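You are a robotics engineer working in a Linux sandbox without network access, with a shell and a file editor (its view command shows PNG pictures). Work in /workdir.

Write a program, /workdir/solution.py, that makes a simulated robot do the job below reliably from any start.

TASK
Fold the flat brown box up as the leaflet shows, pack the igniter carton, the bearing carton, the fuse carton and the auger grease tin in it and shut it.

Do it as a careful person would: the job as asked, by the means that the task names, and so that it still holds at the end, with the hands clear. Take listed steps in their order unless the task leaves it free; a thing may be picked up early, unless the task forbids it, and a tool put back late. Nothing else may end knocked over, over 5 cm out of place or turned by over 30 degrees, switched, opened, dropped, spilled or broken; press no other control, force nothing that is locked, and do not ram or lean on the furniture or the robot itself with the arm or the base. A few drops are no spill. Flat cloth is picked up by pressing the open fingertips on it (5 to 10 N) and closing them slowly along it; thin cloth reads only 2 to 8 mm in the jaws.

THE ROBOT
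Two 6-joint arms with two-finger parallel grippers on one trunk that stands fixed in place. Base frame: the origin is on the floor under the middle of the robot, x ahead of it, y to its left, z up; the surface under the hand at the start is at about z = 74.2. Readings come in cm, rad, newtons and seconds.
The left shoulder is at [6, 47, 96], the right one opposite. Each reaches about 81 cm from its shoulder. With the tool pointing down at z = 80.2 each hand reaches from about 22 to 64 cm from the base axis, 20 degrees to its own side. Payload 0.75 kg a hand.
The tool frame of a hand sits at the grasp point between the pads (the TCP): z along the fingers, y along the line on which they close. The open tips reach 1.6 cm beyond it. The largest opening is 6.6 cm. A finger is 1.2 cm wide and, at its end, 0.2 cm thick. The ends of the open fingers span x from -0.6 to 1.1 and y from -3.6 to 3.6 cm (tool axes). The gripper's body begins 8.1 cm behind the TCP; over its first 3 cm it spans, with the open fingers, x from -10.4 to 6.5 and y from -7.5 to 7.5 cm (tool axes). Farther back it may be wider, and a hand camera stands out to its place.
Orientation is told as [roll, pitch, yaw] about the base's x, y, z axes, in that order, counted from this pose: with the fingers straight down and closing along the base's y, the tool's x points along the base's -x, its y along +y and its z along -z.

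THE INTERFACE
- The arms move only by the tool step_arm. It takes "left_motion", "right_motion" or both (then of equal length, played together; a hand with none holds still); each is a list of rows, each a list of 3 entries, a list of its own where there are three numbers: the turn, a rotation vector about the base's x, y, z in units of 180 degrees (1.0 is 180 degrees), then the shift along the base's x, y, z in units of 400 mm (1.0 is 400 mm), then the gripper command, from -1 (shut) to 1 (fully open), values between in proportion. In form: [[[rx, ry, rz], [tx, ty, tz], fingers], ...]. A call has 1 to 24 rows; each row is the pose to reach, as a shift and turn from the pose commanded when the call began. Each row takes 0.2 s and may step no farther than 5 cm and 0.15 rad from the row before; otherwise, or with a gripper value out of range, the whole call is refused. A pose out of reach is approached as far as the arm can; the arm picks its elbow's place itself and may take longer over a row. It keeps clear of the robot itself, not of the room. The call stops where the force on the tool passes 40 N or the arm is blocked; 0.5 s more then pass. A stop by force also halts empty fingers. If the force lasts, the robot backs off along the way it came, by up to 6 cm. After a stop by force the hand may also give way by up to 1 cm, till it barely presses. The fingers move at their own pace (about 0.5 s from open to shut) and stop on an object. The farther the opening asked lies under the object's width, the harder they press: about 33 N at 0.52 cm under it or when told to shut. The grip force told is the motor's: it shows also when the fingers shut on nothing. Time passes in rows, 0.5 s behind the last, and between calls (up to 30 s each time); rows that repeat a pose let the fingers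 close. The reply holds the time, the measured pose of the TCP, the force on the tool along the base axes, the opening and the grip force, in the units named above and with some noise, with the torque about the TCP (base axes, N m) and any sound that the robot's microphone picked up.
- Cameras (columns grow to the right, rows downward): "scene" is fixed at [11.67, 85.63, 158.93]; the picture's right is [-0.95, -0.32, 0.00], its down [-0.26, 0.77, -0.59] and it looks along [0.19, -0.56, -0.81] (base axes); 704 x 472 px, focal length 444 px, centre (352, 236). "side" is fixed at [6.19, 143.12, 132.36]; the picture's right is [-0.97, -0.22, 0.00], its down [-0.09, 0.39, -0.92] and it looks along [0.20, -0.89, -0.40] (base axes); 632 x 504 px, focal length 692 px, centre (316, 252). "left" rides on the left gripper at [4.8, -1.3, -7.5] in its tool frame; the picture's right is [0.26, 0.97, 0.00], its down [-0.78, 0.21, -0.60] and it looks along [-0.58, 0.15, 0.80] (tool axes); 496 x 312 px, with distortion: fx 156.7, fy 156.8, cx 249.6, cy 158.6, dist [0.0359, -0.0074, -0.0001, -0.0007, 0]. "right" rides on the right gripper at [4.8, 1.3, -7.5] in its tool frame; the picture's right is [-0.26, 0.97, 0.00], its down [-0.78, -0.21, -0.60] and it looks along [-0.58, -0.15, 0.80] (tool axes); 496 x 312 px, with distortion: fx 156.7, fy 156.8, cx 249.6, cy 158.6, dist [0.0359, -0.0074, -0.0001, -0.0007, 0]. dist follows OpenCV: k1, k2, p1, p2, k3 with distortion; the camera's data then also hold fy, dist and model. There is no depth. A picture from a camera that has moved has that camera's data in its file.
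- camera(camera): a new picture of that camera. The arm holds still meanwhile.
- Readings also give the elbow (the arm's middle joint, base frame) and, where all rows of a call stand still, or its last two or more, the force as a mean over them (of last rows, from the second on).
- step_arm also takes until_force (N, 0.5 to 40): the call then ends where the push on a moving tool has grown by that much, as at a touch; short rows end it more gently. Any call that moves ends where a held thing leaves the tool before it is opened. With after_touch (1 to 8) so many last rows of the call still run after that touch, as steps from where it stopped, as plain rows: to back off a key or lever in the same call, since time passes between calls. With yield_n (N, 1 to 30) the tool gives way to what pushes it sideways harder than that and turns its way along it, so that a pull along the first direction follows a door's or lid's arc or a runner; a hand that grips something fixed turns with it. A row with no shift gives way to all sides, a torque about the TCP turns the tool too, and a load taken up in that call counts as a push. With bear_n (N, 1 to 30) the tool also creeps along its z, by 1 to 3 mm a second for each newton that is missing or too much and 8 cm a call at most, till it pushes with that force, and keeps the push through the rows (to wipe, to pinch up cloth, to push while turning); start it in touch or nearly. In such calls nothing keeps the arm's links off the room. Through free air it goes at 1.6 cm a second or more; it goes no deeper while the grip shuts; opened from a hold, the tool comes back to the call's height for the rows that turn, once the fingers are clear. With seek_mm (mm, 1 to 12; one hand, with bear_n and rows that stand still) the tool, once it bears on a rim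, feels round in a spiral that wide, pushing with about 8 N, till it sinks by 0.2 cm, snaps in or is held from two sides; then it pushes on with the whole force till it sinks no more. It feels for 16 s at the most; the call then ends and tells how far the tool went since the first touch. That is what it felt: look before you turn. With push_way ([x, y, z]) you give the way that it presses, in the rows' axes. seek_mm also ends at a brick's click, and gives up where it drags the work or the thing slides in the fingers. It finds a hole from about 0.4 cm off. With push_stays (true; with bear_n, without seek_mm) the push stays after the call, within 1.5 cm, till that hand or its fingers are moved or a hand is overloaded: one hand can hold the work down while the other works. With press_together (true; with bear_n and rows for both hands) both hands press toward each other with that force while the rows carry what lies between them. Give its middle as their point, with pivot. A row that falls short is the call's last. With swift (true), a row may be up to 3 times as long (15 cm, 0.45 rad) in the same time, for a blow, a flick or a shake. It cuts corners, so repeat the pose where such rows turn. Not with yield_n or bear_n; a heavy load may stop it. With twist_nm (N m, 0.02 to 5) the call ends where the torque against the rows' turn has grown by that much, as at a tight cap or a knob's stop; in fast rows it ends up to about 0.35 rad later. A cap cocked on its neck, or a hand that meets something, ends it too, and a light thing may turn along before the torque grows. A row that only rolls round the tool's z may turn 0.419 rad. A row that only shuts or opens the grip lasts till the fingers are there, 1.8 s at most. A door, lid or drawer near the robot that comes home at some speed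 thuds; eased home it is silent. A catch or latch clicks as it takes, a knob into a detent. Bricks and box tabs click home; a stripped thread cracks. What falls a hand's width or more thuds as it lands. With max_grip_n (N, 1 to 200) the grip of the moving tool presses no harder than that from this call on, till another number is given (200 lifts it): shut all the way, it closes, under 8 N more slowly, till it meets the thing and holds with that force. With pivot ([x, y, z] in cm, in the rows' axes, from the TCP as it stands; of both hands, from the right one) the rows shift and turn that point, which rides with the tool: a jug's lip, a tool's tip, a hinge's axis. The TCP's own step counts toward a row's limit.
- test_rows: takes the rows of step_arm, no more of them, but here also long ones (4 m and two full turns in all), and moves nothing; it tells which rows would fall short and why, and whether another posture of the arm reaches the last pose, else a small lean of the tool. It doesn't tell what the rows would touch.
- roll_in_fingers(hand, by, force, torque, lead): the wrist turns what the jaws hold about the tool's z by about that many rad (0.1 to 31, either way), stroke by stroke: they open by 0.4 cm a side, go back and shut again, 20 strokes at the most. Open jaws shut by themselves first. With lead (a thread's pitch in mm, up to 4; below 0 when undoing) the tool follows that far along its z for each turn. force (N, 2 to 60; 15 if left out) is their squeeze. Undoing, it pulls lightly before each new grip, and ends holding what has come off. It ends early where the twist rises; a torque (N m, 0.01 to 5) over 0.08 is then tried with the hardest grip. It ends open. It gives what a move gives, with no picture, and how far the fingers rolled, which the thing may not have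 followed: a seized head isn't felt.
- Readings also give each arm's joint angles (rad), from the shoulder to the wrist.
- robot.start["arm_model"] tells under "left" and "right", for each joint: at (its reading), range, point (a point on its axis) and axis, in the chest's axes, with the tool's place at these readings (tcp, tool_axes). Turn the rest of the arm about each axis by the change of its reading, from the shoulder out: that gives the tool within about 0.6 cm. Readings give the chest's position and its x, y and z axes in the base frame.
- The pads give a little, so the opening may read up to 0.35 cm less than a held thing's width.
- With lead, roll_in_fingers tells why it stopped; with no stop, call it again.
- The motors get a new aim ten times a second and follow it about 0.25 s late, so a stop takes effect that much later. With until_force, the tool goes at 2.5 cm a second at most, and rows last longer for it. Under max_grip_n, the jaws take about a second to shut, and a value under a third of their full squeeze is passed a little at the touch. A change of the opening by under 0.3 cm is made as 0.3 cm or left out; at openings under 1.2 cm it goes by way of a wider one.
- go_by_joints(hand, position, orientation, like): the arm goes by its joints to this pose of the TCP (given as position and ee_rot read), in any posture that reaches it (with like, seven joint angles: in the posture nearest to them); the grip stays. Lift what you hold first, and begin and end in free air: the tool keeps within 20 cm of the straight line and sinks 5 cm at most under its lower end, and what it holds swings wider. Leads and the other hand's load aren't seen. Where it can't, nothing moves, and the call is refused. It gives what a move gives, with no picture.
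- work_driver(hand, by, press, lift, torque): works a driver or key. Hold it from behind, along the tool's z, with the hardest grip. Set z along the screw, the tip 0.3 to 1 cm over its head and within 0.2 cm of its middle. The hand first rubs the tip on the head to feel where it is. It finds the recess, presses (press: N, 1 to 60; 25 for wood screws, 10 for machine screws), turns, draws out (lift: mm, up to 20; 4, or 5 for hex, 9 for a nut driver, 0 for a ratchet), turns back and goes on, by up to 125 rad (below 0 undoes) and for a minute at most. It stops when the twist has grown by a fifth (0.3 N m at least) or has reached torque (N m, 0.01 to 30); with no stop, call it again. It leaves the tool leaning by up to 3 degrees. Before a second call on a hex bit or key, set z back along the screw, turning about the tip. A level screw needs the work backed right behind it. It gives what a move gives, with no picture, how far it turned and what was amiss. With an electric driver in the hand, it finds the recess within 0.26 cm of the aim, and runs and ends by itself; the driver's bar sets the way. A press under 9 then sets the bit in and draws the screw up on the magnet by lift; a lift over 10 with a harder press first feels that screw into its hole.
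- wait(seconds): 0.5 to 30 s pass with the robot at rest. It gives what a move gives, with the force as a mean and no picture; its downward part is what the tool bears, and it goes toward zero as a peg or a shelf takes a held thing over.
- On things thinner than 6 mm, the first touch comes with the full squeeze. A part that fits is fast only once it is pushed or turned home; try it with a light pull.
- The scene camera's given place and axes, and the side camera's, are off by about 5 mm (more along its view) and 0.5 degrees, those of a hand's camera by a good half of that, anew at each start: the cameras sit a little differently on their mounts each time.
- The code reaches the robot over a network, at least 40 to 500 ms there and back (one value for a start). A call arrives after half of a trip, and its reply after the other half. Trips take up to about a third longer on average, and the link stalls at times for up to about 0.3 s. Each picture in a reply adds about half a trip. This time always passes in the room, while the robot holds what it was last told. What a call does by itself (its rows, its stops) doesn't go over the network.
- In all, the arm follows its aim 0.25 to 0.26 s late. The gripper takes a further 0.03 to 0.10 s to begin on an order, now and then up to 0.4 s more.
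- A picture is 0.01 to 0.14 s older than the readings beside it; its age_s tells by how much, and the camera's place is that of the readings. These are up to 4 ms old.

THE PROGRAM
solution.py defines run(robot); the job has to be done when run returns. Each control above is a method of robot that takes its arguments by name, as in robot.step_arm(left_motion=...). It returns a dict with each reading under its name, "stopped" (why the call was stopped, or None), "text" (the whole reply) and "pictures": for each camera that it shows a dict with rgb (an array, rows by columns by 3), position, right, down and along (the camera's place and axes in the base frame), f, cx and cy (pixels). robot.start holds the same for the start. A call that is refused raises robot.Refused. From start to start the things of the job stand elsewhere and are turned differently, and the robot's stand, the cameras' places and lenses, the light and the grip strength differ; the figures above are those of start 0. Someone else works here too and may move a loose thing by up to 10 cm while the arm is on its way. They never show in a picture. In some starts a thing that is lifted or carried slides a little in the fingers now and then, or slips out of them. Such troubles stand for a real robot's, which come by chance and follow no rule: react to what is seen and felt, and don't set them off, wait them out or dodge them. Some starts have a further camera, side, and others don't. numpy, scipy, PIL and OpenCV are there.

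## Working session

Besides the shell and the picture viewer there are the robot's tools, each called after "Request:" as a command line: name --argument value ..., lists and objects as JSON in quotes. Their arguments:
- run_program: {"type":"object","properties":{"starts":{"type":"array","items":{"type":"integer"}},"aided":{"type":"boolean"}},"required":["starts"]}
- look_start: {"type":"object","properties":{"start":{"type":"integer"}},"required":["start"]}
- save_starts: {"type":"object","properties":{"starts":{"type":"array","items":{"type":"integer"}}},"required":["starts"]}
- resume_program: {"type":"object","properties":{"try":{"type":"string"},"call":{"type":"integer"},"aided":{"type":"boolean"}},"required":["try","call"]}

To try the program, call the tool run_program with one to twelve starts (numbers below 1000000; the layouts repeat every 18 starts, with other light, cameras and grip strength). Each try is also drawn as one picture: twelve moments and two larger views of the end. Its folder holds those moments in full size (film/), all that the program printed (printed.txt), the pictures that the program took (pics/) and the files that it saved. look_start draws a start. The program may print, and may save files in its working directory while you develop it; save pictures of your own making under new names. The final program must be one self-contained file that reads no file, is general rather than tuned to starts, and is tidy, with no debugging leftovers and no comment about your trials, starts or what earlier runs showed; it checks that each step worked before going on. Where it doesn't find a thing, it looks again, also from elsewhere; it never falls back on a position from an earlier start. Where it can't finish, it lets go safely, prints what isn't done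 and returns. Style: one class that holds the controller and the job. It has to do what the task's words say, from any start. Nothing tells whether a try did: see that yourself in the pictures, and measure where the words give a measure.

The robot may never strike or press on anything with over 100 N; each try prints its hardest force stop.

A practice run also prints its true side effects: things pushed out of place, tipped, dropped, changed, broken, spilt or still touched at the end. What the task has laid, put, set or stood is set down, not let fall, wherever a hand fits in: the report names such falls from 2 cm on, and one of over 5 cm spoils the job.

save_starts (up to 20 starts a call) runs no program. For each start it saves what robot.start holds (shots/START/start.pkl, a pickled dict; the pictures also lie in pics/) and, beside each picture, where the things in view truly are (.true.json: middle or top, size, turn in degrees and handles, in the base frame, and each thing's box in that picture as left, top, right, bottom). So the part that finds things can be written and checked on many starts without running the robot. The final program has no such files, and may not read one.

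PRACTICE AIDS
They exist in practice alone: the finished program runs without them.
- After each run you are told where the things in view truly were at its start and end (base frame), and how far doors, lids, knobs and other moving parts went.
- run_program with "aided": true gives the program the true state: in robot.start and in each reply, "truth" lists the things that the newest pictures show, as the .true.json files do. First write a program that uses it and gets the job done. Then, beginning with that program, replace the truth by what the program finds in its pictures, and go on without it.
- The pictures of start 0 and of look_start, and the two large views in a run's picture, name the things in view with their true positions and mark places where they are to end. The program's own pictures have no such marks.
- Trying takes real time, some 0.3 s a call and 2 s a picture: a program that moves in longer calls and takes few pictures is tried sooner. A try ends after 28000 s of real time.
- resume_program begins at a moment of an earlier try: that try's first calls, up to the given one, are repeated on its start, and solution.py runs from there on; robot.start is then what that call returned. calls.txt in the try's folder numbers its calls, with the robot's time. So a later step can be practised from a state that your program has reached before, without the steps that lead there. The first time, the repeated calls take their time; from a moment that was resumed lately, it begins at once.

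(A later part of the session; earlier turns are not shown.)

```bash
cd /workdir && cat src/2_sight.py
```

```text
class Part:
    # ---------------------------------------------------------------- cameras
    def new_camera(self, name, picture):
        """A camera's mount, and which of the errors to be measured are its own and its arm's."""
        arm = self.arms.get(name)
        p, R = self.forward(arm, arm.q)[:2] if arm else (np.zeros(3), np.eye(3))
        u, _, vt = np.linalg.svd(np.column_stack([picture[k] for k in ('right', 'down', 'along')]))
        doubt = np.r_[[.7] * 3, np.radians([.6] * 3)]
        if arm:
            doubt = np.r_[doubt / 2, [.15] * 3, np.radians([1.5, 1, 1, 3, 2, 3])]
        first = sum(len(camera.doubt) for camera in self.cameras.values())
        return SimpleNamespace(name=name, arm=arm, place=R.T @ (picture['position'] - p), axes=R.T @ u @ vt,
                               doubt=doubt, errors=first + np.arange(len(doubt)))

    def new_view(self, name, picture):
        """A picture without distortion. Its sign is 1 on card, -1 off it and 0 where that can't be told."""
        K = np.array([[picture['f'], 0, picture['cx'] - .5], [0, picture.get('fy', picture['f']), picture['cy'] - .5], Z])
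        rgb = picture['rgb'].astype(np.float32)
        if 'dist' in picture:
            rgb = cv2.undistort(rgb, K, np.array(picture['dist'], float))
        rgb = cv2.GaussianBlur(rgb, (0, 0), 0.8)
        red, green, blue = np.log(rgb + 8).transpose(2, 0, 1)
        a, b, light = red - green, green - blue, rgb.max(2)
        card = (light > 40) & (b > 0.13) & (b < 0.8) & (a > 0.03) & (a < b + 0.1)
        other = ~card & (a + b < 0.2) & (light > np.where(a + b < -0.12, 45, 85))
        camera = self.cameras[name]
        return SimpleNamespace(camera=camera, q=camera.arm.q if camera.arm else None, K=K, rgb=rgb, nudge=np.zeros(6),
                               warmth=rgb[..., 0] - rgb[..., 2], sign=card.astype(np.float32) - other)

    def views(self, *names):
        return [self.new_view(name, self.call('camera', camera=name)['pictures'][name]) for name in names or self.cameras]

    def view_pose(self, view, change=0):
        camera, error = view.camera, self.errors[view.camera.errors] + change
        p, R = camera.place + error[:3], turn(error[3:6]) @ camera.axes
        if camera.arm:
            P, Q, _ = self.forward(camera.arm, view.q + error[9:])
            p, R = P + error[6:9] + Q @ p, Q @ R
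        return p + R @ view.nudge[:3], R @ turn(view.nudge[3:])

    def project(self, view, points, pose=None):
        p, R = pose or self.view_pose(view)
        seen = (points - p) @ R @ view.K.T
        return seen[..., :2] / np.maximum(seen[..., 2:], 0.5), seen[..., 2]

    def from_above(self, view, image, centre, half, height, cell):
        """What a picture shows on a level square about centre, and where each cell of it is."""
        steps = np.arange(-half, half + cell / 2, cell)
        x, y = np.meshgrid(centre[0] + steps, centre[1] + steps)
        pixels, depth = self.project(view, np.dstack([x, y, np.full_like(x, TABLE + height)]))
        pixels[depth < 1] = -9
        return cv2.remap(image, pixels.astype(np.float32), None, cv2.INTER_LINEAR), np.dstack([x, y])

    # ---------------------------------------------------------------- the box's model
    @property
    def origin(self):
        return vec(*self.box[:2], TABLE)

    @property
    def axes(self):
        return rot(Z, self.box[2])

    def angle(self, name):
        return self.box[STATE.index(name)]

    def expect(self, name, value, doubt):
        self.box[STATE.index(name)], self.doubt[STATE.index(name)] = value, doubt

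    def outline(self, corners):
        """Points along a panel's edges: u, v, the edge's direction and whether it is clear of the corners."""
        points = []
        for a, b in zip(corners, np.roll(corners, -1, 0)):
            steps = np.linspace(0, 1, int(np.linalg.norm(b - a) / 0.55) + 2)[:-1]
            points += [(*(a + s * (b - a)), *unit(b - a), s > 0) for s in steps]
        return np.array(points)

    def shape(self, box):
        """Where the edge points of all panels are in the room, and their panels' axes."""
        frames = {'floor': (rot(Z, box[2]), vec(box[0], box[1], TABLE + CARD / 2))}
        for (name, parent, crease, way, _), angle in zip(PANELS[1:], box[3:]):
            (R, t), Q, crease = frames[parent], rot(vec(way[1], -way[0], 0), angle), vec(*crease, 0)
            frames[name] = R @ Q, t + R @ (crease - Q @ crease)
        R, t = (np.array(part)[self.owner] for part in zip(*frames.values()))
        return t + R[:, :, 0] * self.plain[:, :1] + R[:, :, 1] * self.plain[:, 1:2], R

    def silhouette(self, view, points, R, pose=None):
        pixels, depth = self.project(view, points[:, None] + vec(-.5, .5)[:, None] * CARD * R[:, None, :, 2], pose)
        mask = np.zeros(view.sign.shape, np.uint8)
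        pixels, ahead = np.round(pixels * 4).astype(np.int32), depth.min(1) > 0.5
        for i in range(len(PANELS)):
            corners = pixels[ahead & (self.owner == i)].reshape(-1, 2)
            if len(corners):
                cv2.fillConvexPoly(mask, cv2.convexHull(corners), 1, shift=2)
        return mask

    def edges(self, view, points, R, reach):
        """Match the model's silhouette to card edges within reach pixels.

        Gives the matched points' numbers, their offsets to the card's face, and slopes whose product with
        a point in the camera's axes is its distance from its edge in pixels. Notes in the view which points
        the picture bears out (1) or gainsays (-1)."""
        pose = self.view_pose(view)
        along = R[:, :, 0] * self.plain[:, 2:3] + R[:, :, 1] * self.plain[:, 3:4]
        out = np.cross(along, points - pose[0])
        out *= np.sign(np.sum(out * np.cross(along, R[:, :, 2]), 1))[:, None]
        face = CARD / 2 * np.sign(np.sum(out * R[:, :, 2], 1))[:, None] * R[:, :, 2]
        pixels, depth = self.project(view, points + face, pose)
        normal = (out @ pose[1])[:, :2]
        normal /= np.linalg.norm(normal, axis=1, keepdims=True) + 1e-9

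        def profile(image, steps, border=0):
            at = (pixels[:, None] + steps[:, None] * normal[:, None]).astype(np.float32)
            return cv2.remap(image, at, None, cv2.INTER_LINEAR, borderValue=border)

        exposed = profile(self.silhouette(view, points, R, pose), vec(2, 4, 6), 1).max(1) == 0
        exposed &= (depth > 3) & (self.plain[:, 4] > 0)
        steps = np.arange(-reach - 4, reach + 4.1, 0.5)
        warmth, sign = profile(view.warmth, steps), profile(view.sign, steps)
        inside, outside = profile(view.sign, vec(-3, 3)).T
        view.verdict = exposed * np.where(inside * outside < -0.8, np.sign(inside), -1. * (inside * outside > 0.8))
        drop = warmth[:, 7:-9] - warmth[:, 9:-7]
        peak = np.zeros(drop.shape, bool)
        peak[:, 1:-1] = (drop[:, 1:-1] >= drop[:, :-2]) & (drop[:, 1:-1] > drop[:, 2:])
        peak &= (sign[:, 3:-13] > .9) & (sign[:, 14:-2] < -.9) & (sign[:, 16:] < -.9)
        score = drop * peak / (1 + (steps[8:-8] / reach) ** 2)
        which = np.flatnonzero(exposed & (score.max(1) > 3))
        best = score[which].argmax(1)
        before, top, after = (drop[which, best + k] for k in (-1, 0, 1))
        offset = steps[8:-8][best] + (before - after) / (before - 2 * top + after) / 4 - 0.15
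        found = pixels[which] + offset[:, None] * normal[which]
        lines = np.column_stack([normal[which], -np.sum(normal[which] * found, 1)])
        return which, face[which], lines @ view.K / depth[which, None]

    def adjust(self, views, expected, reaches, tune):
        """Fit the box's state, and with tune the cameras' and arms' errors too, to the edges in views."""
        free = np.flatnonzero(self.doubt)
        tuned = slice(len(free), len(free) + len(self.errors))
        firmness = block_diag(np.diag(self.doubt[free] ** -2), np.linalg.inv(self.error_doubt),
                              *[np.diag(np.r_[[.06] * 3, [.002] * 3] ** -2)] * len(views))
        prior = np.r_[expected[free], self.errors, np.zeros(6 * len(views))]
        for reach in reaches:
            points, R = self.shape(self.box)
            moves = np.array([self.shape(self.box + .01 * e)[0] - points for e in np.eye(len(STATE))[free]]) / .01
            rows, gaps = [], []
            for i, view in enumerate(views):
                which, face, slopes = self.edges(view, points, R, reach)
                p, Q = self.view_pose(view)
                seen = (points[which] + face - p) @ Q
                J, twist = np.zeros((len(which), len(prior))), -np.hstack([slopes, np.cross(seen, slopes)])
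                J[:, :len(free)] = np.sum(moves[:, which] * (slopes @ Q.T), 2).T
                for k, change in zip(view.camera.errors, 1e-4 * np.eye(len(view.camera.errors))) if tune else ():
                    moved, turned = self.view_pose(view, change)
                    J[:, tuned.start + k] = twist @ np.r_[(moved - p) @ Q, rotvec(Q.T @ turned)] / 1e-4
                J[:, tuned.stop + 6 * i:][:, :6] = twist
                rows.append(J)
                gaps.append(np.sum(slopes * seen, 1))
            J, gap = np.vstack(rows), np.concatenate(gaps)
            now = np.concatenate([self.box[free], self.errors] + [view.nudge for view in views])
            step = np.zeros(len(now))
            for scale in reach / vec(2, 4, 6, 6):
                weight = 0.25 / (scale ** 2 + (gap + J @ step) ** 2)
                spread = np.linalg.inv((J.T * weight) @ J + firmness)
                step = -spread @ (J.T @ (weight * gap) + firmness @ (now - prior))
            now += step
            self.box[free], self.errors = now[:len(free)], now[tuned]
            for view, nudge in zip(views, now[tuned.stop:].reshape(-1, 6)):
                view.nudge = nudge
        self.doubt[free] = np.sqrt(np.diag(spread))[:len(free)]
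        self.error_doubt = (spread + spread.T)[tuned, tuned] / 2
        for hand, arm in self.arms.items():
            arm.shift, arm.offset = np.split(self.errors[self.cameras[hand].errors[6:]], [3])

    def slide_into_place(self, views, expected):
        """Search the state in coarse steps for the silhouette that covers most card and least else."""
        poses = [self.view_pose(view) for view in views]
        free = np.flatnonzero(self.doubt > np.r_[.7, .7, [3] * (len(STATE) - 2)])

        def worth(box):
            points, R = self.shape(box)
            cover = sum(cv2.sumElems(v.sign * self.silhouette(v, points, R, pose))[0] for v, pose in zip(views, poses))
            return cover - 40 * np.sum(((box - expected)[free] / self.doubt[free]) ** 2)

        ways = list(np.diag(self.doubt)[free])
        for a, b in (('back', 'lid'), ('front', 'inner')):
            if STATE.index(a) in free and STATE.index(b) in free:
                ways.append(self.doubt[STATE.index(a)] * (np.equal(STATE, a) - 1.25 * np.equal(STATE, b)))
        best = worth(self.box)
        for size in (1, 1, .5, .5, .25, .25, .12, .12):
            for way in ways:
                trials = [self.box + size * k * way for k in (-2, -1, 1, 2)]
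                worths = [worth(box) for box in trials]
                if max(worths) > best:
                    best, self.box = max(worths), trials[np.argmax(worths)]

    def borne_out(self, views, *names):
        """The share of the silhouette (of the named panels) that the pictures confirm."""
        mine = np.isin(self.owner, [i for i, panel in enumerate(PANELS) if panel[0] in names or not names])
        verdicts = np.array([view.verdict[mine] for view in views])
        return np.sum(verdicts > 0) / (np.sum(verdicts != 0) + 3)

    def fit(self, views, tune=False):
        """Bring the box's state up to date. Where it isn't near its place, search more widely."""
        expected, doubt, errors = self.box.copy(), self.doubt.copy(), (self.errors, self.error_doubt)
        doubt[3:] = np.where(doubt[3:] > 0, np.hypot(doubt[3:], 2), 0)
        for off in (vec(1, 1, 3), vec(5, 5, 12)):
            self.box, self.doubt = expected.copy(), np.r_[np.maximum(doubt[:3], off), doubt[3:]]
            self.slide_into_place(views, expected)
            self.adjust(views, expected, (12, 8, 5, 3, 3), tune)
            if self.borne_out(views) > 0.7:
                return True
            self.errors, self.error_doubt = errors
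            for view in views:
                view.nudge = np.zeros(6)
        self.doubt = np.maximum(self.doubt, doubt)
        return False

    def find_blank(self, views):
        """Search the whole table for the flat blank, and take a first measure of the arms' errors on it."""
        signs, places = zip(*(self.from_above(view, view.sign, (40, 20), 60, CARD, 1.) for view in views))
        best = (-np.inf,)
        for yaw in range(-180, 180, 4):
            pattern = np.zeros((81, 81), np.float32)
            for panel in PANELS:
                cv2.fillPoly(pattern, [np.round(np.array(panel[4]) @ rot(Z, yaw)[:2, :2].T + 40).astype(np.int32)], 1)
            pattern = 1.5 * pattern - 0.5 * cv2.dilate(pattern, np.ones((7, 7)))
            _, score, _, (column, row) = cv2.minMaxLoc(cv2.filter2D(sum(signs), -1, pattern, borderType=cv2.BORDER_CONSTANT))
            best = max(best, (score, *places[0][row, column], yaw))
        self.box[:3], self.doubt[:3] = best[1:], (4, 4, 8)
        self.adjust(views, self.box.copy(), (26, 22, 18, 14, 10, 7, 5, 3, 3), True)
        return self.borne_out(views) > 0.7

    # ---------------------------------------------------------------- seeing the goods and the table
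    def sightings(self, view, name, centre, half, rise):
        """Misfit, x, y and yaw of white labels with a carton's size and rim colour, or of the tin's green lid."""
        height, size, cell = GOODS[name][2], GOODS[name][3:], 0.12
        rgb, places = self.from_above(view, view.rgb, centre, half, rise + height, cell)
        red, green, blue = rgb.transpose(2, 0, 1)
        image = cv2.morphologyEx(green - np.maximum(red, blue) if name == TIN else rgb.min(2), cv2.MORPH_CLOSE, np.ones((5, 5)))
        for level in range(12, 70, 6) if name == TIN else range(90, 250, 10):
            for contour in cv2.findContours((image > level).astype(np.uint8), cv2.RETR_EXTERNAL, cv2.CHAIN_APPROX_NONE)[0]:
                middle, sides, yaw = cv2.minAreaRect(contour)
                if min(sides) * cell < 1.5:
                    continue
                full = cv2.contourArea(contour) / np.prod(sides)
                misfit = np.abs(np.sort(sides)[::-1] * cell - size).sum() + 4 * abs(full - (0.785 if name == TIN else 0.95))
                ring = np.round(middle + (contour[:, 0] - middle) * 1.12).astype(int).clip(0, len(rgb) - 1)
                r, g, b = np.median(rgb[ring[:, 1], ring[:, 0]], 0)
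                rimmed = {'igniter carton': r > 1.12 * g, 'bearing carton': b > 1.04 * r, 'fuse carton': g > 1.1 * b and r < 1.3 * g}
                if misfit < 1.1 and rimmed.get(name, True):
                    yield (misfit, *(places[0, 0] + cell * np.array(middle)), yaw + 90 * (sides[1] > sides[0]))

    def find_good(self, views, name, centre, half, rise=0.):
        """Where a thing lies (x, y, yaw) by the view that shows it best, or None."""
        found = [(misfit + np.linalg.norm(self.view_pose(view)[0] - (x, y, TABLE)) / 40, x, y, yaw)
                 for view in views for misfit, x, y, yaw in self.sightings(view, name, centre, half, rise)]
        return np.array(min(found)[1:]) if found else None

    def map_table(self, views):
        """Note the outlines of the table's top and of the leaflet's foot."""
        top, paper = 0, 0
        for view in views:
            rgb, places = self.from_above(view, view.rgb, (45, 0), 60, 0, 0.5)
            red, green, blue = rgb.transpose(2, 0, 1)
            top += 1 * ((blue > 1.08 * red) & (blue > 1.02 * green) & (blue > 60))
            paper += 1 * ((red > 0.97 * blue) & (red < 1.3 * blue) & (red > 120))

        def hull(mask):
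            mask = cv2.morphologyEx(mask.astype(np.uint8), cv2.MORPH_OPEN, np.ones((7, 7)))
            contours = cv2.findContours(mask, cv2.RETR_EXTERNAL, cv2.CHAIN_APPROX_SIMPLE)[0]
            column, row = cv2.convexHull(max(contours, key=cv2.contourArea, default=np.int32([[[-1, -1]]])))[:, 0].T
            return places[row, column].astype(np.float32)

        self.table = hull(top > 1)
        self.leaflet = hull((paper > top) & (places[..., 0] > 42) & (places[..., 1] > -20) & (places[..., 1] < 55))

    def inside(self, polygon, points):
        """How far each point lies inside a polygon."""
        return np.array([cv2.pointPolygonTest(np.float32(polygon), (float(p[0]), float(p[1])), True) for p in points])
```

```bash
cd /workdir && cat src/3_goods.py src/4_sides.py
```

```text
class Part:
    # ---------------------------------------------------------------- looking about
    def aloft(self, x, y, height, yaw, lean_y=0, lean_x=0):
        """A waypoint for open fingertips, in the base frame."""
        R = tool(yaw, lean_y, lean_x)
        return SimpleNamespace(p=vec(x, y, TABLE + height) - 1.6 * R[:, 2], R=R, touch=1.6 * Z, grip=OPEN, push=np.zeros(3), q=None)

    def survey(self):
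        """Find the blank, the goods and the table's top, and measure the arms' errors."""
        views = [self.new_view(name, picture) for name, picture in self.robot.start['pictures'].items()]
        for left, right in (((33, 24, 25, 0, 0, 5), (33, -18, 25, 0, 0, 5)), ((37, 30, 23, -90, -10), (38, -32, 23, 90)),
                            ((36, 20, 22, 60, -20, 5), (38, -13, 22, 90, 12)), ((30, 22, 22, -40, 10, 10), (33, -4, 21, -30, 30, 5))):
            self.travel(self.aloft(*left), self.aloft(*right))
            views += self.views(*HANDS)
        if not self.find_blank(views):
            raise Trouble('the flat box is not to be seen')
        self.map_table(views)
        for name in GOODS:
            self.goods[name] = self.find_good(views, name, (42, -15), 36)

    def look(self, *hands, tune=False, glance=False):
        """Fit the box's state to new pictures, taken with the named hands high over it."""
        for u, v, height in ((0, 0, 22), (4, 4, 26), (-4, -2, 24)):
            places = {'left': (self.box[0] + u, self.box[1] + 15 + v, height, 0, -15),
                      'right': (self.box[0] + u - 1, min(self.box[1] - 12 - v, -3), height, 0, 20)}
            raised = 15 < self.angle('back') and self.angle('back') + self.angle('lid') < 150
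            if raised:
                places['left'] = (self.box[0] + u, self.box[1] + 32 - v, height + 6, 0, -25)
            if hands:
                self.travel(**{hand: self.aloft(min(places[hand][0], 41), *places[hand][1:]) for hand in hands}, height=22 if raised else 9)
            if self.fit(self.views(*('scene', *HANDS) * glance), tune):
                return
            glance = False
        raise Trouble('the box does not look as it should')

    def calibrate(self):
        """Measure the arms' errors on the flat blank, in postures like those of the work."""
        views = []
        for left, right in (((33, 26, 12, -90, -30), (33, -8, 12, 90, 28)), ((39, 20, 13, 90, -12), (40, -8, 11, 0, 30, 10)),
                            ((33, 30, 14, 0, -25), (32, -1, 13, -90, 10)), ((35, 20, 12, -60, -50), (34, -6, 12, 20, 50)),
                            ((34, 34, 15, 150, 5, 15), (35, -6, 16, 150, 5, 15))):
            self.travel(self.aloft(*left), self.aloft(*right))
            views += self.views(*HANDS)
        self.fit(views, tune=True)

    # ---------------------------------------------------------------- handling the goods
    def footprint(self, name, pose):
        length, width = GOODS[name][:2]
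        corners = [vec(*cs(a)) * length / 2 for a in range(0, 360, 30)] if name == TIN else np.array(
            mirrored([(length / 2, -width / 2), (length / 2, width / 2)]))
        return pose[:2] + corners @ rot(Z, pose[2])[:2, :2].T

    def gap_between(self, a, b):
        def rim(corners):
            return np.vstack([np.linspace(p, q, 5) for p, q in zip(corners, np.roll(corners, 1, 0))])
        return -max(self.inside(a, rim(b)).max(), self.inside(b, rim(a)).max())

    def hand_points(self, way, width):
        """Points on the outside of a hand's fingers, rail and cameras."""
        points = [(x * (0.6 + 0.32 * s), y * (width / 2 + out * (0.2 + 0.36 * s)), s)
                  for s in (0, 1, 2, 3, 4, 5, 7) for x in (-1, 0, 1) for y in (-1, 1) for out in (0, 1)]
        points += [(x, y, 9.3) for x in (-3, 3) for y in (-7.5, 0, 7.5)]
        points += [(x, y, s) for x, s in ((6.5, 8.5), (-7, 9.7), (-11.5, 11), (-11.5, 15)) for y in (-2.5, 2.5)]
        return way.p + (np.array(points) * (1, 1, -1) + 1.6 * Z) @ way.R.T

    def has_room(self, way, width, name):
        """Whether a hand there is clear of the robot's stand, the leaflet, the box and the other goods."""
        points = self.hand_points(way, width)
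        height = points[:, 2] - TABLE
        if np.any((points[:, 0] < 19.5) & (points[:, 0] * 2 < 50 - height) & (height > 3) & (height < 11)):
            return False
        if np.any(self.inside(self.leaflet, points) > 0.33 * height - 1) or height[84:].min() < 3:
            return False
        for other, pose in self.goods.items():
            if other != name and pose is not None and self.inside(self.footprint(other, pose), points[height < 2.5]).max() > -0.35:
                return False
        edges = self.shape(self.box)[0]
        edges = edges[edges[:, 2] > TABLE + 2]
        return not np.any((np.linalg.norm(edges[:, None, :2] - points[:, :2], axis=2) < 0.6) & (edges[:, None, 2] > points[:, 2] - 0.5))

    def hold_on(self, pose, rise, twist, lean, tilt=0):
        """The hand's pose about a thing that lies at pose, rise over the table."""
        R = rot(Z, pose[2] + twist) @ tool(0, tilt, lean)
        p = vec(*pose[:2], TABLE + rise + 0.55 + 0.6 * abs(cs(lean)[1]) + 0.8 * cs(lean)[0] + abs(tilt) / 40) - 0.8 * R[:, 2]
        return SimpleNamespace(p=p, R=R, touch=1.6 * Z, grip=None, push=np.zeros(3), q=None)

    def holds(self, hand, name, pose, rise, slack, leans=(0, 12, -12, 22, -22, 32, -32, 40, -40), tilt=0):
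        """Ways for a hand to hold a thing that lies at pose: twist, lean, tilt and joint angles, the best first."""
        length, width = GOODS[name][:2]
        arm = self.arms[hand]
        for lean in leans:
            found = []
            for twist in range(0, 360, 20 if name == TIN else 90 if length == width else 180):
                way = self.hold_on(pose, rise, twist, lean, tilt)
                if np.hypot(*(way.p - 20 * way.R[:, 2] - arm.points[1])[:2]) > 55.5:
                    continue
                q = self.joints_for(arm, way.p, way.R)
                if q is not None and abs(q[5]) < 2.8 and q[4] > 0.3 and self.has_room(way, min(OPEN, width + slack), name):
                    found.append((abs(q[5]) + 2 * abs(q[3]), twist, lean, tilt, q))
            yield from (hold[1:] for hold in sorted(found, key=lambda hold: hold[0]))

    def takes(self, hand, name):
        """The holds on a thing where it lies; with the jaws aslant only if there is no other way."""
        pose = self.goods[name]
        for tilts in ((0,), (12, -12), (20, -20)):
            found = [hold for tilt in tilts for hold in self.holds(hand, name, pose, self.rise_at(pose), 2, tilt=tilt)]
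            if found:
                return found
        return []

    def plan_transfer(self, hand, name, targets, rise):
        """Holds at the thing and at the first of targets that it can be brought to, or None."""
        takes = self.takes(hand, name)
        leans = list(dict.fromkeys(take[1] for take in takes))
        for target in targets if takes else ():
            for twist, lean, _, q in self.holds(hand, name, target, rise, 0.9, leans):
                take = min((take for take in takes if take[1] == lean), key=lambda take: abs(take[3][5] - q[5]))
                return SimpleNamespace(hand=hand, take=take[:3], slot=self.in_box(target), place=(rise, twist, lean))

    def in_box(self, pose):
        return np.r_[self.axes[:2, :2].T @ (pose[:2] - self.box[:2]), pose[2] - self.box[2]]

    def in_room(self, slot):
        return self.box[:3] + np.r_[self.axes[:2, :2] @ slot[:2], slot[2]]

    def rise_at(self, pose):
        u, v, _ = self.in_box(pose)
        return CARD if abs(u) < 10 and abs(v) < 9 else 0.

    def search_good(self, name):
        """Look for a thing from one place after another."""
        for place in ((36, -22, 24, 90, 5), (36, -8, 24, 90, 25), (38, -34, 24, 90, -5), (42, -18, 22, 0, 10, 20), (30, -18, 22, 0, 5)):
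            self.travel(right=self.aloft(*place))
            self.goods[name] = self.find_good(self.views('right'), name, (42, -12), 38)
            if self.goods[name] is not None:
                return
        raise Trouble(f'the {name} is not to be seen')

    def transfer(self, name, choose, height):
        """Pick a thing up and set it down where choose(name) plans to, passing height over the table."""
        width = GOODS[name][1]
        for _ in range(4):
            if self.goods[name] is None:
                self.search_good(name)
            plan, before = choose(name), self.goods[name]
            hand = plan.hand
            take = self.hold_on(before, 0, *plan.take)
            take.p = take.p - 8.5 * take.R[:, 2]
            self.travel(**{hand: self.raised(take, 0, OPEN)}, height=height, max_grip_n=GOODS_GRIP)
            now = self.goods[name] = self.find_good(self.views(hand), name, before, 17, self.rise_at(before))
            if now is None:
                continue
            turned = 0 if name == TIN else (now[2] - before[2] + 45) % 90 - 45
            if np.linalg.norm(now[:2] - before[:2]) < 1.2 and abs(turned) < 8:
                break
        else:
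            raise Trouble(f'the {name} cannot be got hold of')
        take = self.hold_on(np.r_[now[:2], before[2] + turned], self.rise_at(now), *plan.take)
        self.move(**{hand: self.raised(take, 2.6, min(OPEN, width + 2))}, free=[hand])
        self.move(**{hand: take}, step=1.5, free=[hand])
        self.move(**{hand: self.raised(take, 0, 0)}, dwell=7)
        self.goods[name], self.carrying = None, True

        def place(rise=0., grip=None):
            return self.raised(self.hold_on(self.in_room(plan.slot), *plan.place), rise, grip)

        try:
            if abs(self.arms[hand].width - width) > 0.6:
                raise Trouble(f'the {name} is not between the fingers')
            if plan.place[0]:
                self.approach(lambda: {hand: place()}, gaps=(5.6, 1.2), height=height)
            else:
                self.travel(**{hand: place(1.2)}, height=height)
            self.move(**{hand: place(-0.1)}, step=0.5)
        finally:
            self.carrying = False
        self.move(**{hand: place(0, min(OPEN, width + 0.9))}, dwell=3)
        self.move(**{hand: place(4)}, step=1.5)
        self.move(**{hand: [place(7), place(9, OPEN)]}, free=[hand])
        self.goods[name] = self.find_good(self.views(hand), name, self.in_room(plan.slot), 12, plan.place[0])

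    def in_the_way(self, name, pose):
        return self.footprint(name, pose)[:, 1].max() > self.free_line or np.hypot(pose[0] - 6, pose[1] + 47) > 55

    def free_places(self, name, places):
        for gap in (2.4, 1.0):
            for place in places:
                corners = self.footprint(name, place)
                if self.inside(self.table, corners).min() > 0.8 and self.inside(self.leaflet, corners).max() < -3 and all(
                        self.gap_between(corners, self.footprint(other, pose)) > gap
                        for other, pose in self.goods.items() if other != name and pose is not None):
                    yield place

    def plan_parking(self, name):
        """Plan to set a thing aside; out of the right hand's reach, the left turns it and brings it nearer."""
        yaws = (0, 90) if GOODS[name][0] > GOODS[name][1] else (0,)
        places = [vec(x, y, yaw) for x in range(27, 57) for y in np.arange(-40, -19., 1.) for yaw in yaws]
        places = [p for p in places if not self.in_the_way(name, p + 0.7 * Y)]
        places.sort(key=lambda p: p[0] - (GOODS[name][0] > 10) * 4 * (p[2] == 0) + 0.6 * abs(p[1] + 23))
        plan = self.plan_transfer('right', name, self.free_places(name, places), 0)
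        if plan is None and not self.takes('right', name):
            places = [vec(x, y, 55) for x in range(28, 46, 2) for y in range(-4, 10, 2)]
            edges = self.shape(self.box)[0]
            places = [p for p in sorted(places, key=lambda p: p[0] + p[1]) if self.inside(self.footprint(name, p), edges[::3]).max() < -0.7]
            plan = self.plan_transfer('left', name, self.free_places(name, places), 0)
        if plan is None:
            raise Trouble(f'the {name} cannot be set aside')
        return plan

    def clear_the_table(self):
        """Set aside whatever lies where the box will be folded."""
        for _ in range(10):
            for name in GOODS:
                if self.goods[name] is None:
                    self.search_good(name)
            names = sorted((name for name in GOODS if self.in_the_way(name, self.goods[name])), key=lambda name: self.goods[name][1])
            if not names:
                return
            try:
                self.transfer(names[0], self.plan_parking, 4.5)
            except Trouble:
                self.back_off()
            if self.arms['left'].grip and self.here('left').p[2] < TABLE + 16:
                self.travel(left=self.aloft(33, 24, 20, 0))
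        raise Trouble('the table could not be cleared')

    def is_packed(self, name):
        pose = self.goods[name]
        return pose is not None and np.all(np.abs(self.footprint(name, self.in_box(pose))) < (10.1, 9.1))

    def plan_packing(self, name):
        slots = [SLOTS[name] + vec(du, dv, 0) for du in (0, -0.5, 0.5, -1, 1) for dv in (0, -0.5, 0.5)]
        for hand in ('right', 'left'):
            plan = self.plan_transfer(hand, name, map(self.in_room, slots), CARD)
            if plan is not None:
                return plan
        raise Trouble(f'there is no way to put the {name} in')

    def pack(self):
        for name in GOODS:
            self.attempt(f'packing the {name}', lambda: self.transfer(name, self.plan_packing, 6.8), lambda: self.is_packed(name), 4)

    def back_off(self):
        """Let go and lift both hands clear."""
        self.move(*(self.here(hand, grip=min(OPEN, self.arms[hand].width + 1.5)) for hand in HANDS), dwell=3)
        self.move(*(self.here(hand, -6 * self.here(hand).R[:, 2] + 2 * Z) for hand in HANDS), free=HANDS)
class Part:
    # ---------------------------------------------------------------- shifting the box
    def station(self, x, y, clearance, stiff=0.4, box=None):
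        """A place near x and y that keeps the box off the leaflet; stiff tells how much it matters to stay as far out as x."""
        points = self.shape(np.r_[0, 0, 0, (self.box if box is None else box)[3:]])[0]
        points = points[(points[:, 0] > 9) & (points[:, 2] < TABLE + 1)][::3]

        def cost(place):
            crowding = clearance + self.inside(self.leaflet, points @ rot(Z, place[2]).T + place).max()
            return 3 * max(0, crowding) + stiff * max(0, x + 0.1 * abs(place[2]) - place[0]) + np.abs(place - (x, y, 0)) @ (0.3, 0.2, 0.06)

        return min((vec(x + dx, y + dy, yaw) for dx in np.arange(-4, 1.3, 0.25) for dy in range(-4, 5, 2) for yaw in range(-6, 13, 2)), key=cost)

    def reaches(self, hand, way):
        return self.joints_for(self.arms[hand], way.p, way.R) is not None

    def drag(self, place):
        """Slide the flat blank under the fingertips; the right hand joins in where it can reach."""
        def point(v):
            return vec(np.clip(31 - self.box[0] + v * cs(self.box[2])[1], 0, 8), v, CARD)

        def finger(hand, at, push):
            return self.spot(at, tool(0) if hand == 'left' else tool(90, 25), grip=0, push=-push * Z)

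        for patience in np.linspace(1, 2.5, 8):
            gap = place - self.box[:3]
            if np.all(np.abs(gap) < patience * vec(0.7, 1.5, 3)):
                return
            both = self.reaches('right', finger('right', point(-12) - Z, 0))
            points = {'left': point(19), 'right': point(-12)} if both else {'left': point(4)}
            self.approach(lambda: {hand: finger(hand, at, 0) for hand, at in points.items()}, gaps=(3, 0.7), max_grip_n=200)
            gap = place - self.box[:3]
            self.bear(**{hand: finger(hand, at, 11) for hand, at in points.items()})
            points, start = {hand: self.tip(hand) for hand in points}, self.box[:3].copy()
            self.box[:3] += np.r_[1.05 * gap[:2] + 0.3 * unit(gap[:2]), both * (gap[2] + np.clip(gap[2], -2, 2))]
            self.move(**{hand: finger(hand, at, 11) for hand, at in points.items()}, step=2)
            self.move(**{hand: finger(hand, at + 4 * Z, 0) for hand, at in points.items()})
            self.box[:3], self.doubt[:3] = (place if both else np.r_[place[:2], start[2] / 2]), 1 + np.abs(gap) / 5 + (0, 0, 8 * (not both))
            self.look(*HANDS, tune=True)
        raise Trouble('the flat box does not slide into place')

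    def carry(self, hand, hold, place):
        """Slide the box to a place by a wall, at the waypoint hold(grip)."""
        for _ in range(3):
            if np.all(np.abs(place - self.box[:3]) < (0.45, 1.2, 2.5)):
                return
            self.approach(lambda: {hand: hold(4.5)}, gaps=(4, 0), height=7, max_grip_n=200)
            self.move(**{hand: hold(0)}, dwell=3)
            self.box[:3] = place
            self.move(**{hand: hold(0)}, step=2)
            self.move(**{hand: hold(4.5)}, dwell=2)
            self.move(**{hand: self.raised(hold(4.5), 4)})
            self.look(*HANDS)

    def far_wall(self, grip):
        """The left hand's hold on the far side wall, leaning in and away from what stands beyond."""
        return self.spot((9.45, 2, 2.6), tool(90, -22, 16), grip=grip)

    # ---------------------------------------------------------------- the sides
    def break_side(self, end):
        """Lift a flat side: both hands pinch from its edge to the floor, tilt, take a deeper hold in turn and bend it."""
        m = 1 if end == 'far' else -1
        pivots = {'left': vec(m * 9.1, 5.5, CARD), 'right': vec(m * 9.1, -6, CARD)}

        def pinch(hands, tilt, width=None, rise=0., grip=None, push=19):
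            leans = {'left': 0, 'right': np.interp(tilt, [9, 42], [25, 17]) if m > 0 else 25}
            return {hand: self.spot(pivots[hand] + rise * Z, tool(90, leans[hand], m * tilt), -m * X,
                                    width or self.arms[hand].width, grip, -push * (rise == 0) * Z) for hand in hands}

        def shut(hands, force):
            self.bear(**pinch(hands, -2.5, OPEN))
            pivots.update({hand: self.tip(hand) for hand in hands})
            self.move(**pinch(hands, -2.5, 6.0, grip=4.1), max_grip_n=force, dwell=5)

        def let_go(hand, tilt):
            self.move(**pinch([hand], tilt, rise=0.1), dwell=0)
            self.move(**pinch([hand], tilt, OPEN, 0.1, OPEN), dwell=2)

        if m < 0:
            self.carry('left', self.far_wall, self.stations['near'])
        self.approach(lambda: pinch(HANDS, -2.5, OPEN, grip=OPEN))
        self.expect(end + ' side', 15, 15)
        shut(HANDS, 9)
        self.move(**pinch(HANDS, 5), swing=0.04)
        for hand in HANDS:
            let_go(hand, 5)
            shut([hand], 11)
        for tilt in (9, 24):
            self.move(**pinch(HANDS, tilt), swing=0.05)
            pivots.update({hand: vec(m * (15.0 - self.arms[hand].width - 0.3), *pivots[hand][1:]) for hand in HANDS})
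        self.move(**pinch(['right'], 24), max_grip_n=16)
        let_go('left', 24)
        self.move(**pinch(['left'], 24, OPEN, push=12))
        self.move(**pinch(['right'], 42), swing=0.05)
        let_go('right', 42)
        self.move(*([pinch([hand], 0, OPEN, rise)[hand] for rise in (0.3, 8)] for hand in HANDS))
        self.look(*HANDS)

    def sweep_side(self, end, furthest=141):
        """With the floor held down, bend a side far enough over for it to spring back upright."""
        m, name = 1 if end == 'far' else -1, end + ' side'

        def hold():
            return self.spot((0, 5, CARD), tool(-90, -35), grip=0, push=-15 * Z)

        def finger(u, height, push=(0, 0, 0)):
            return self.spot((m * u, -4.5, height), tool(90, 28, m * np.interp(u, [10, 15], [0, 2])), m * X, OPEN, OPEN, push)

        def beside():
            c, s = cs(self.angle(name))
            return finger(11.35 + 4.93 * c, max(0.4, 4.93 * s - 1.8))

        def bend(angle, push=0):
            (c, s), r, drop = cs(angle), np.interp(angle, [80, 120], [4.93, 4.0]), np.interp(angle, [80, 120], [1.6, 0])
            return finger(10.15 + r * c + 0.15 * s, max(0.4, 0.15 + r * s - 0.15 * c - drop),
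                          (-m * push * (s if angle > 90 else 1), 0, push * min(c, 0)))

        self.approach(lambda: {'left': hold(), 'right': beside()}, max_grip_n=200)
        self.bear(left=hold())
        start, top = self.angle(name), 150
        self.expect(name, 70, 25)
        self.move(right=[beside(), bend(start, 6)], step=0.5)
        self.move(right=[bend(angle, 6) for angle in np.linspace(start, top, int(top - start) // 6 + 2)[1:]], step=0.7)
        for _ in range(2):
            u, _, height = self.tip('right')
            short = furthest - np.degrees(np.arctan2(height - 0.15, m * u - 10.15))
            if short > 1.5:
                top = min(top + 1.5 * short, 170)
                self.move(right=bend(top, 6), step=0.5)
        self.move(right=self.anchored('right', bend(top, 7)), dwell=0)
        self.call('wait', seconds=12)
        self.move(right=[bend(135), bend(115), finger(13, 7)])
        self.move(left=self.here('left', 3 * Z))
        self.expect(name, 85, 10)
        for ear in (' front ear', ' back ear'):
            self.expect(end + ear, -6, 10)
        self.look(*HANDS)

    def fold_side(self, end):
        name = end + ' side'
        self.attempt(f'lifting the {name}', lambda: self.break_side(end), lambda: self.angle(name) > 11, 4)
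        self.attempt(f'folding the {name}', lambda: self.sweep_side(end), lambda: self.angle(name) > 78)
```

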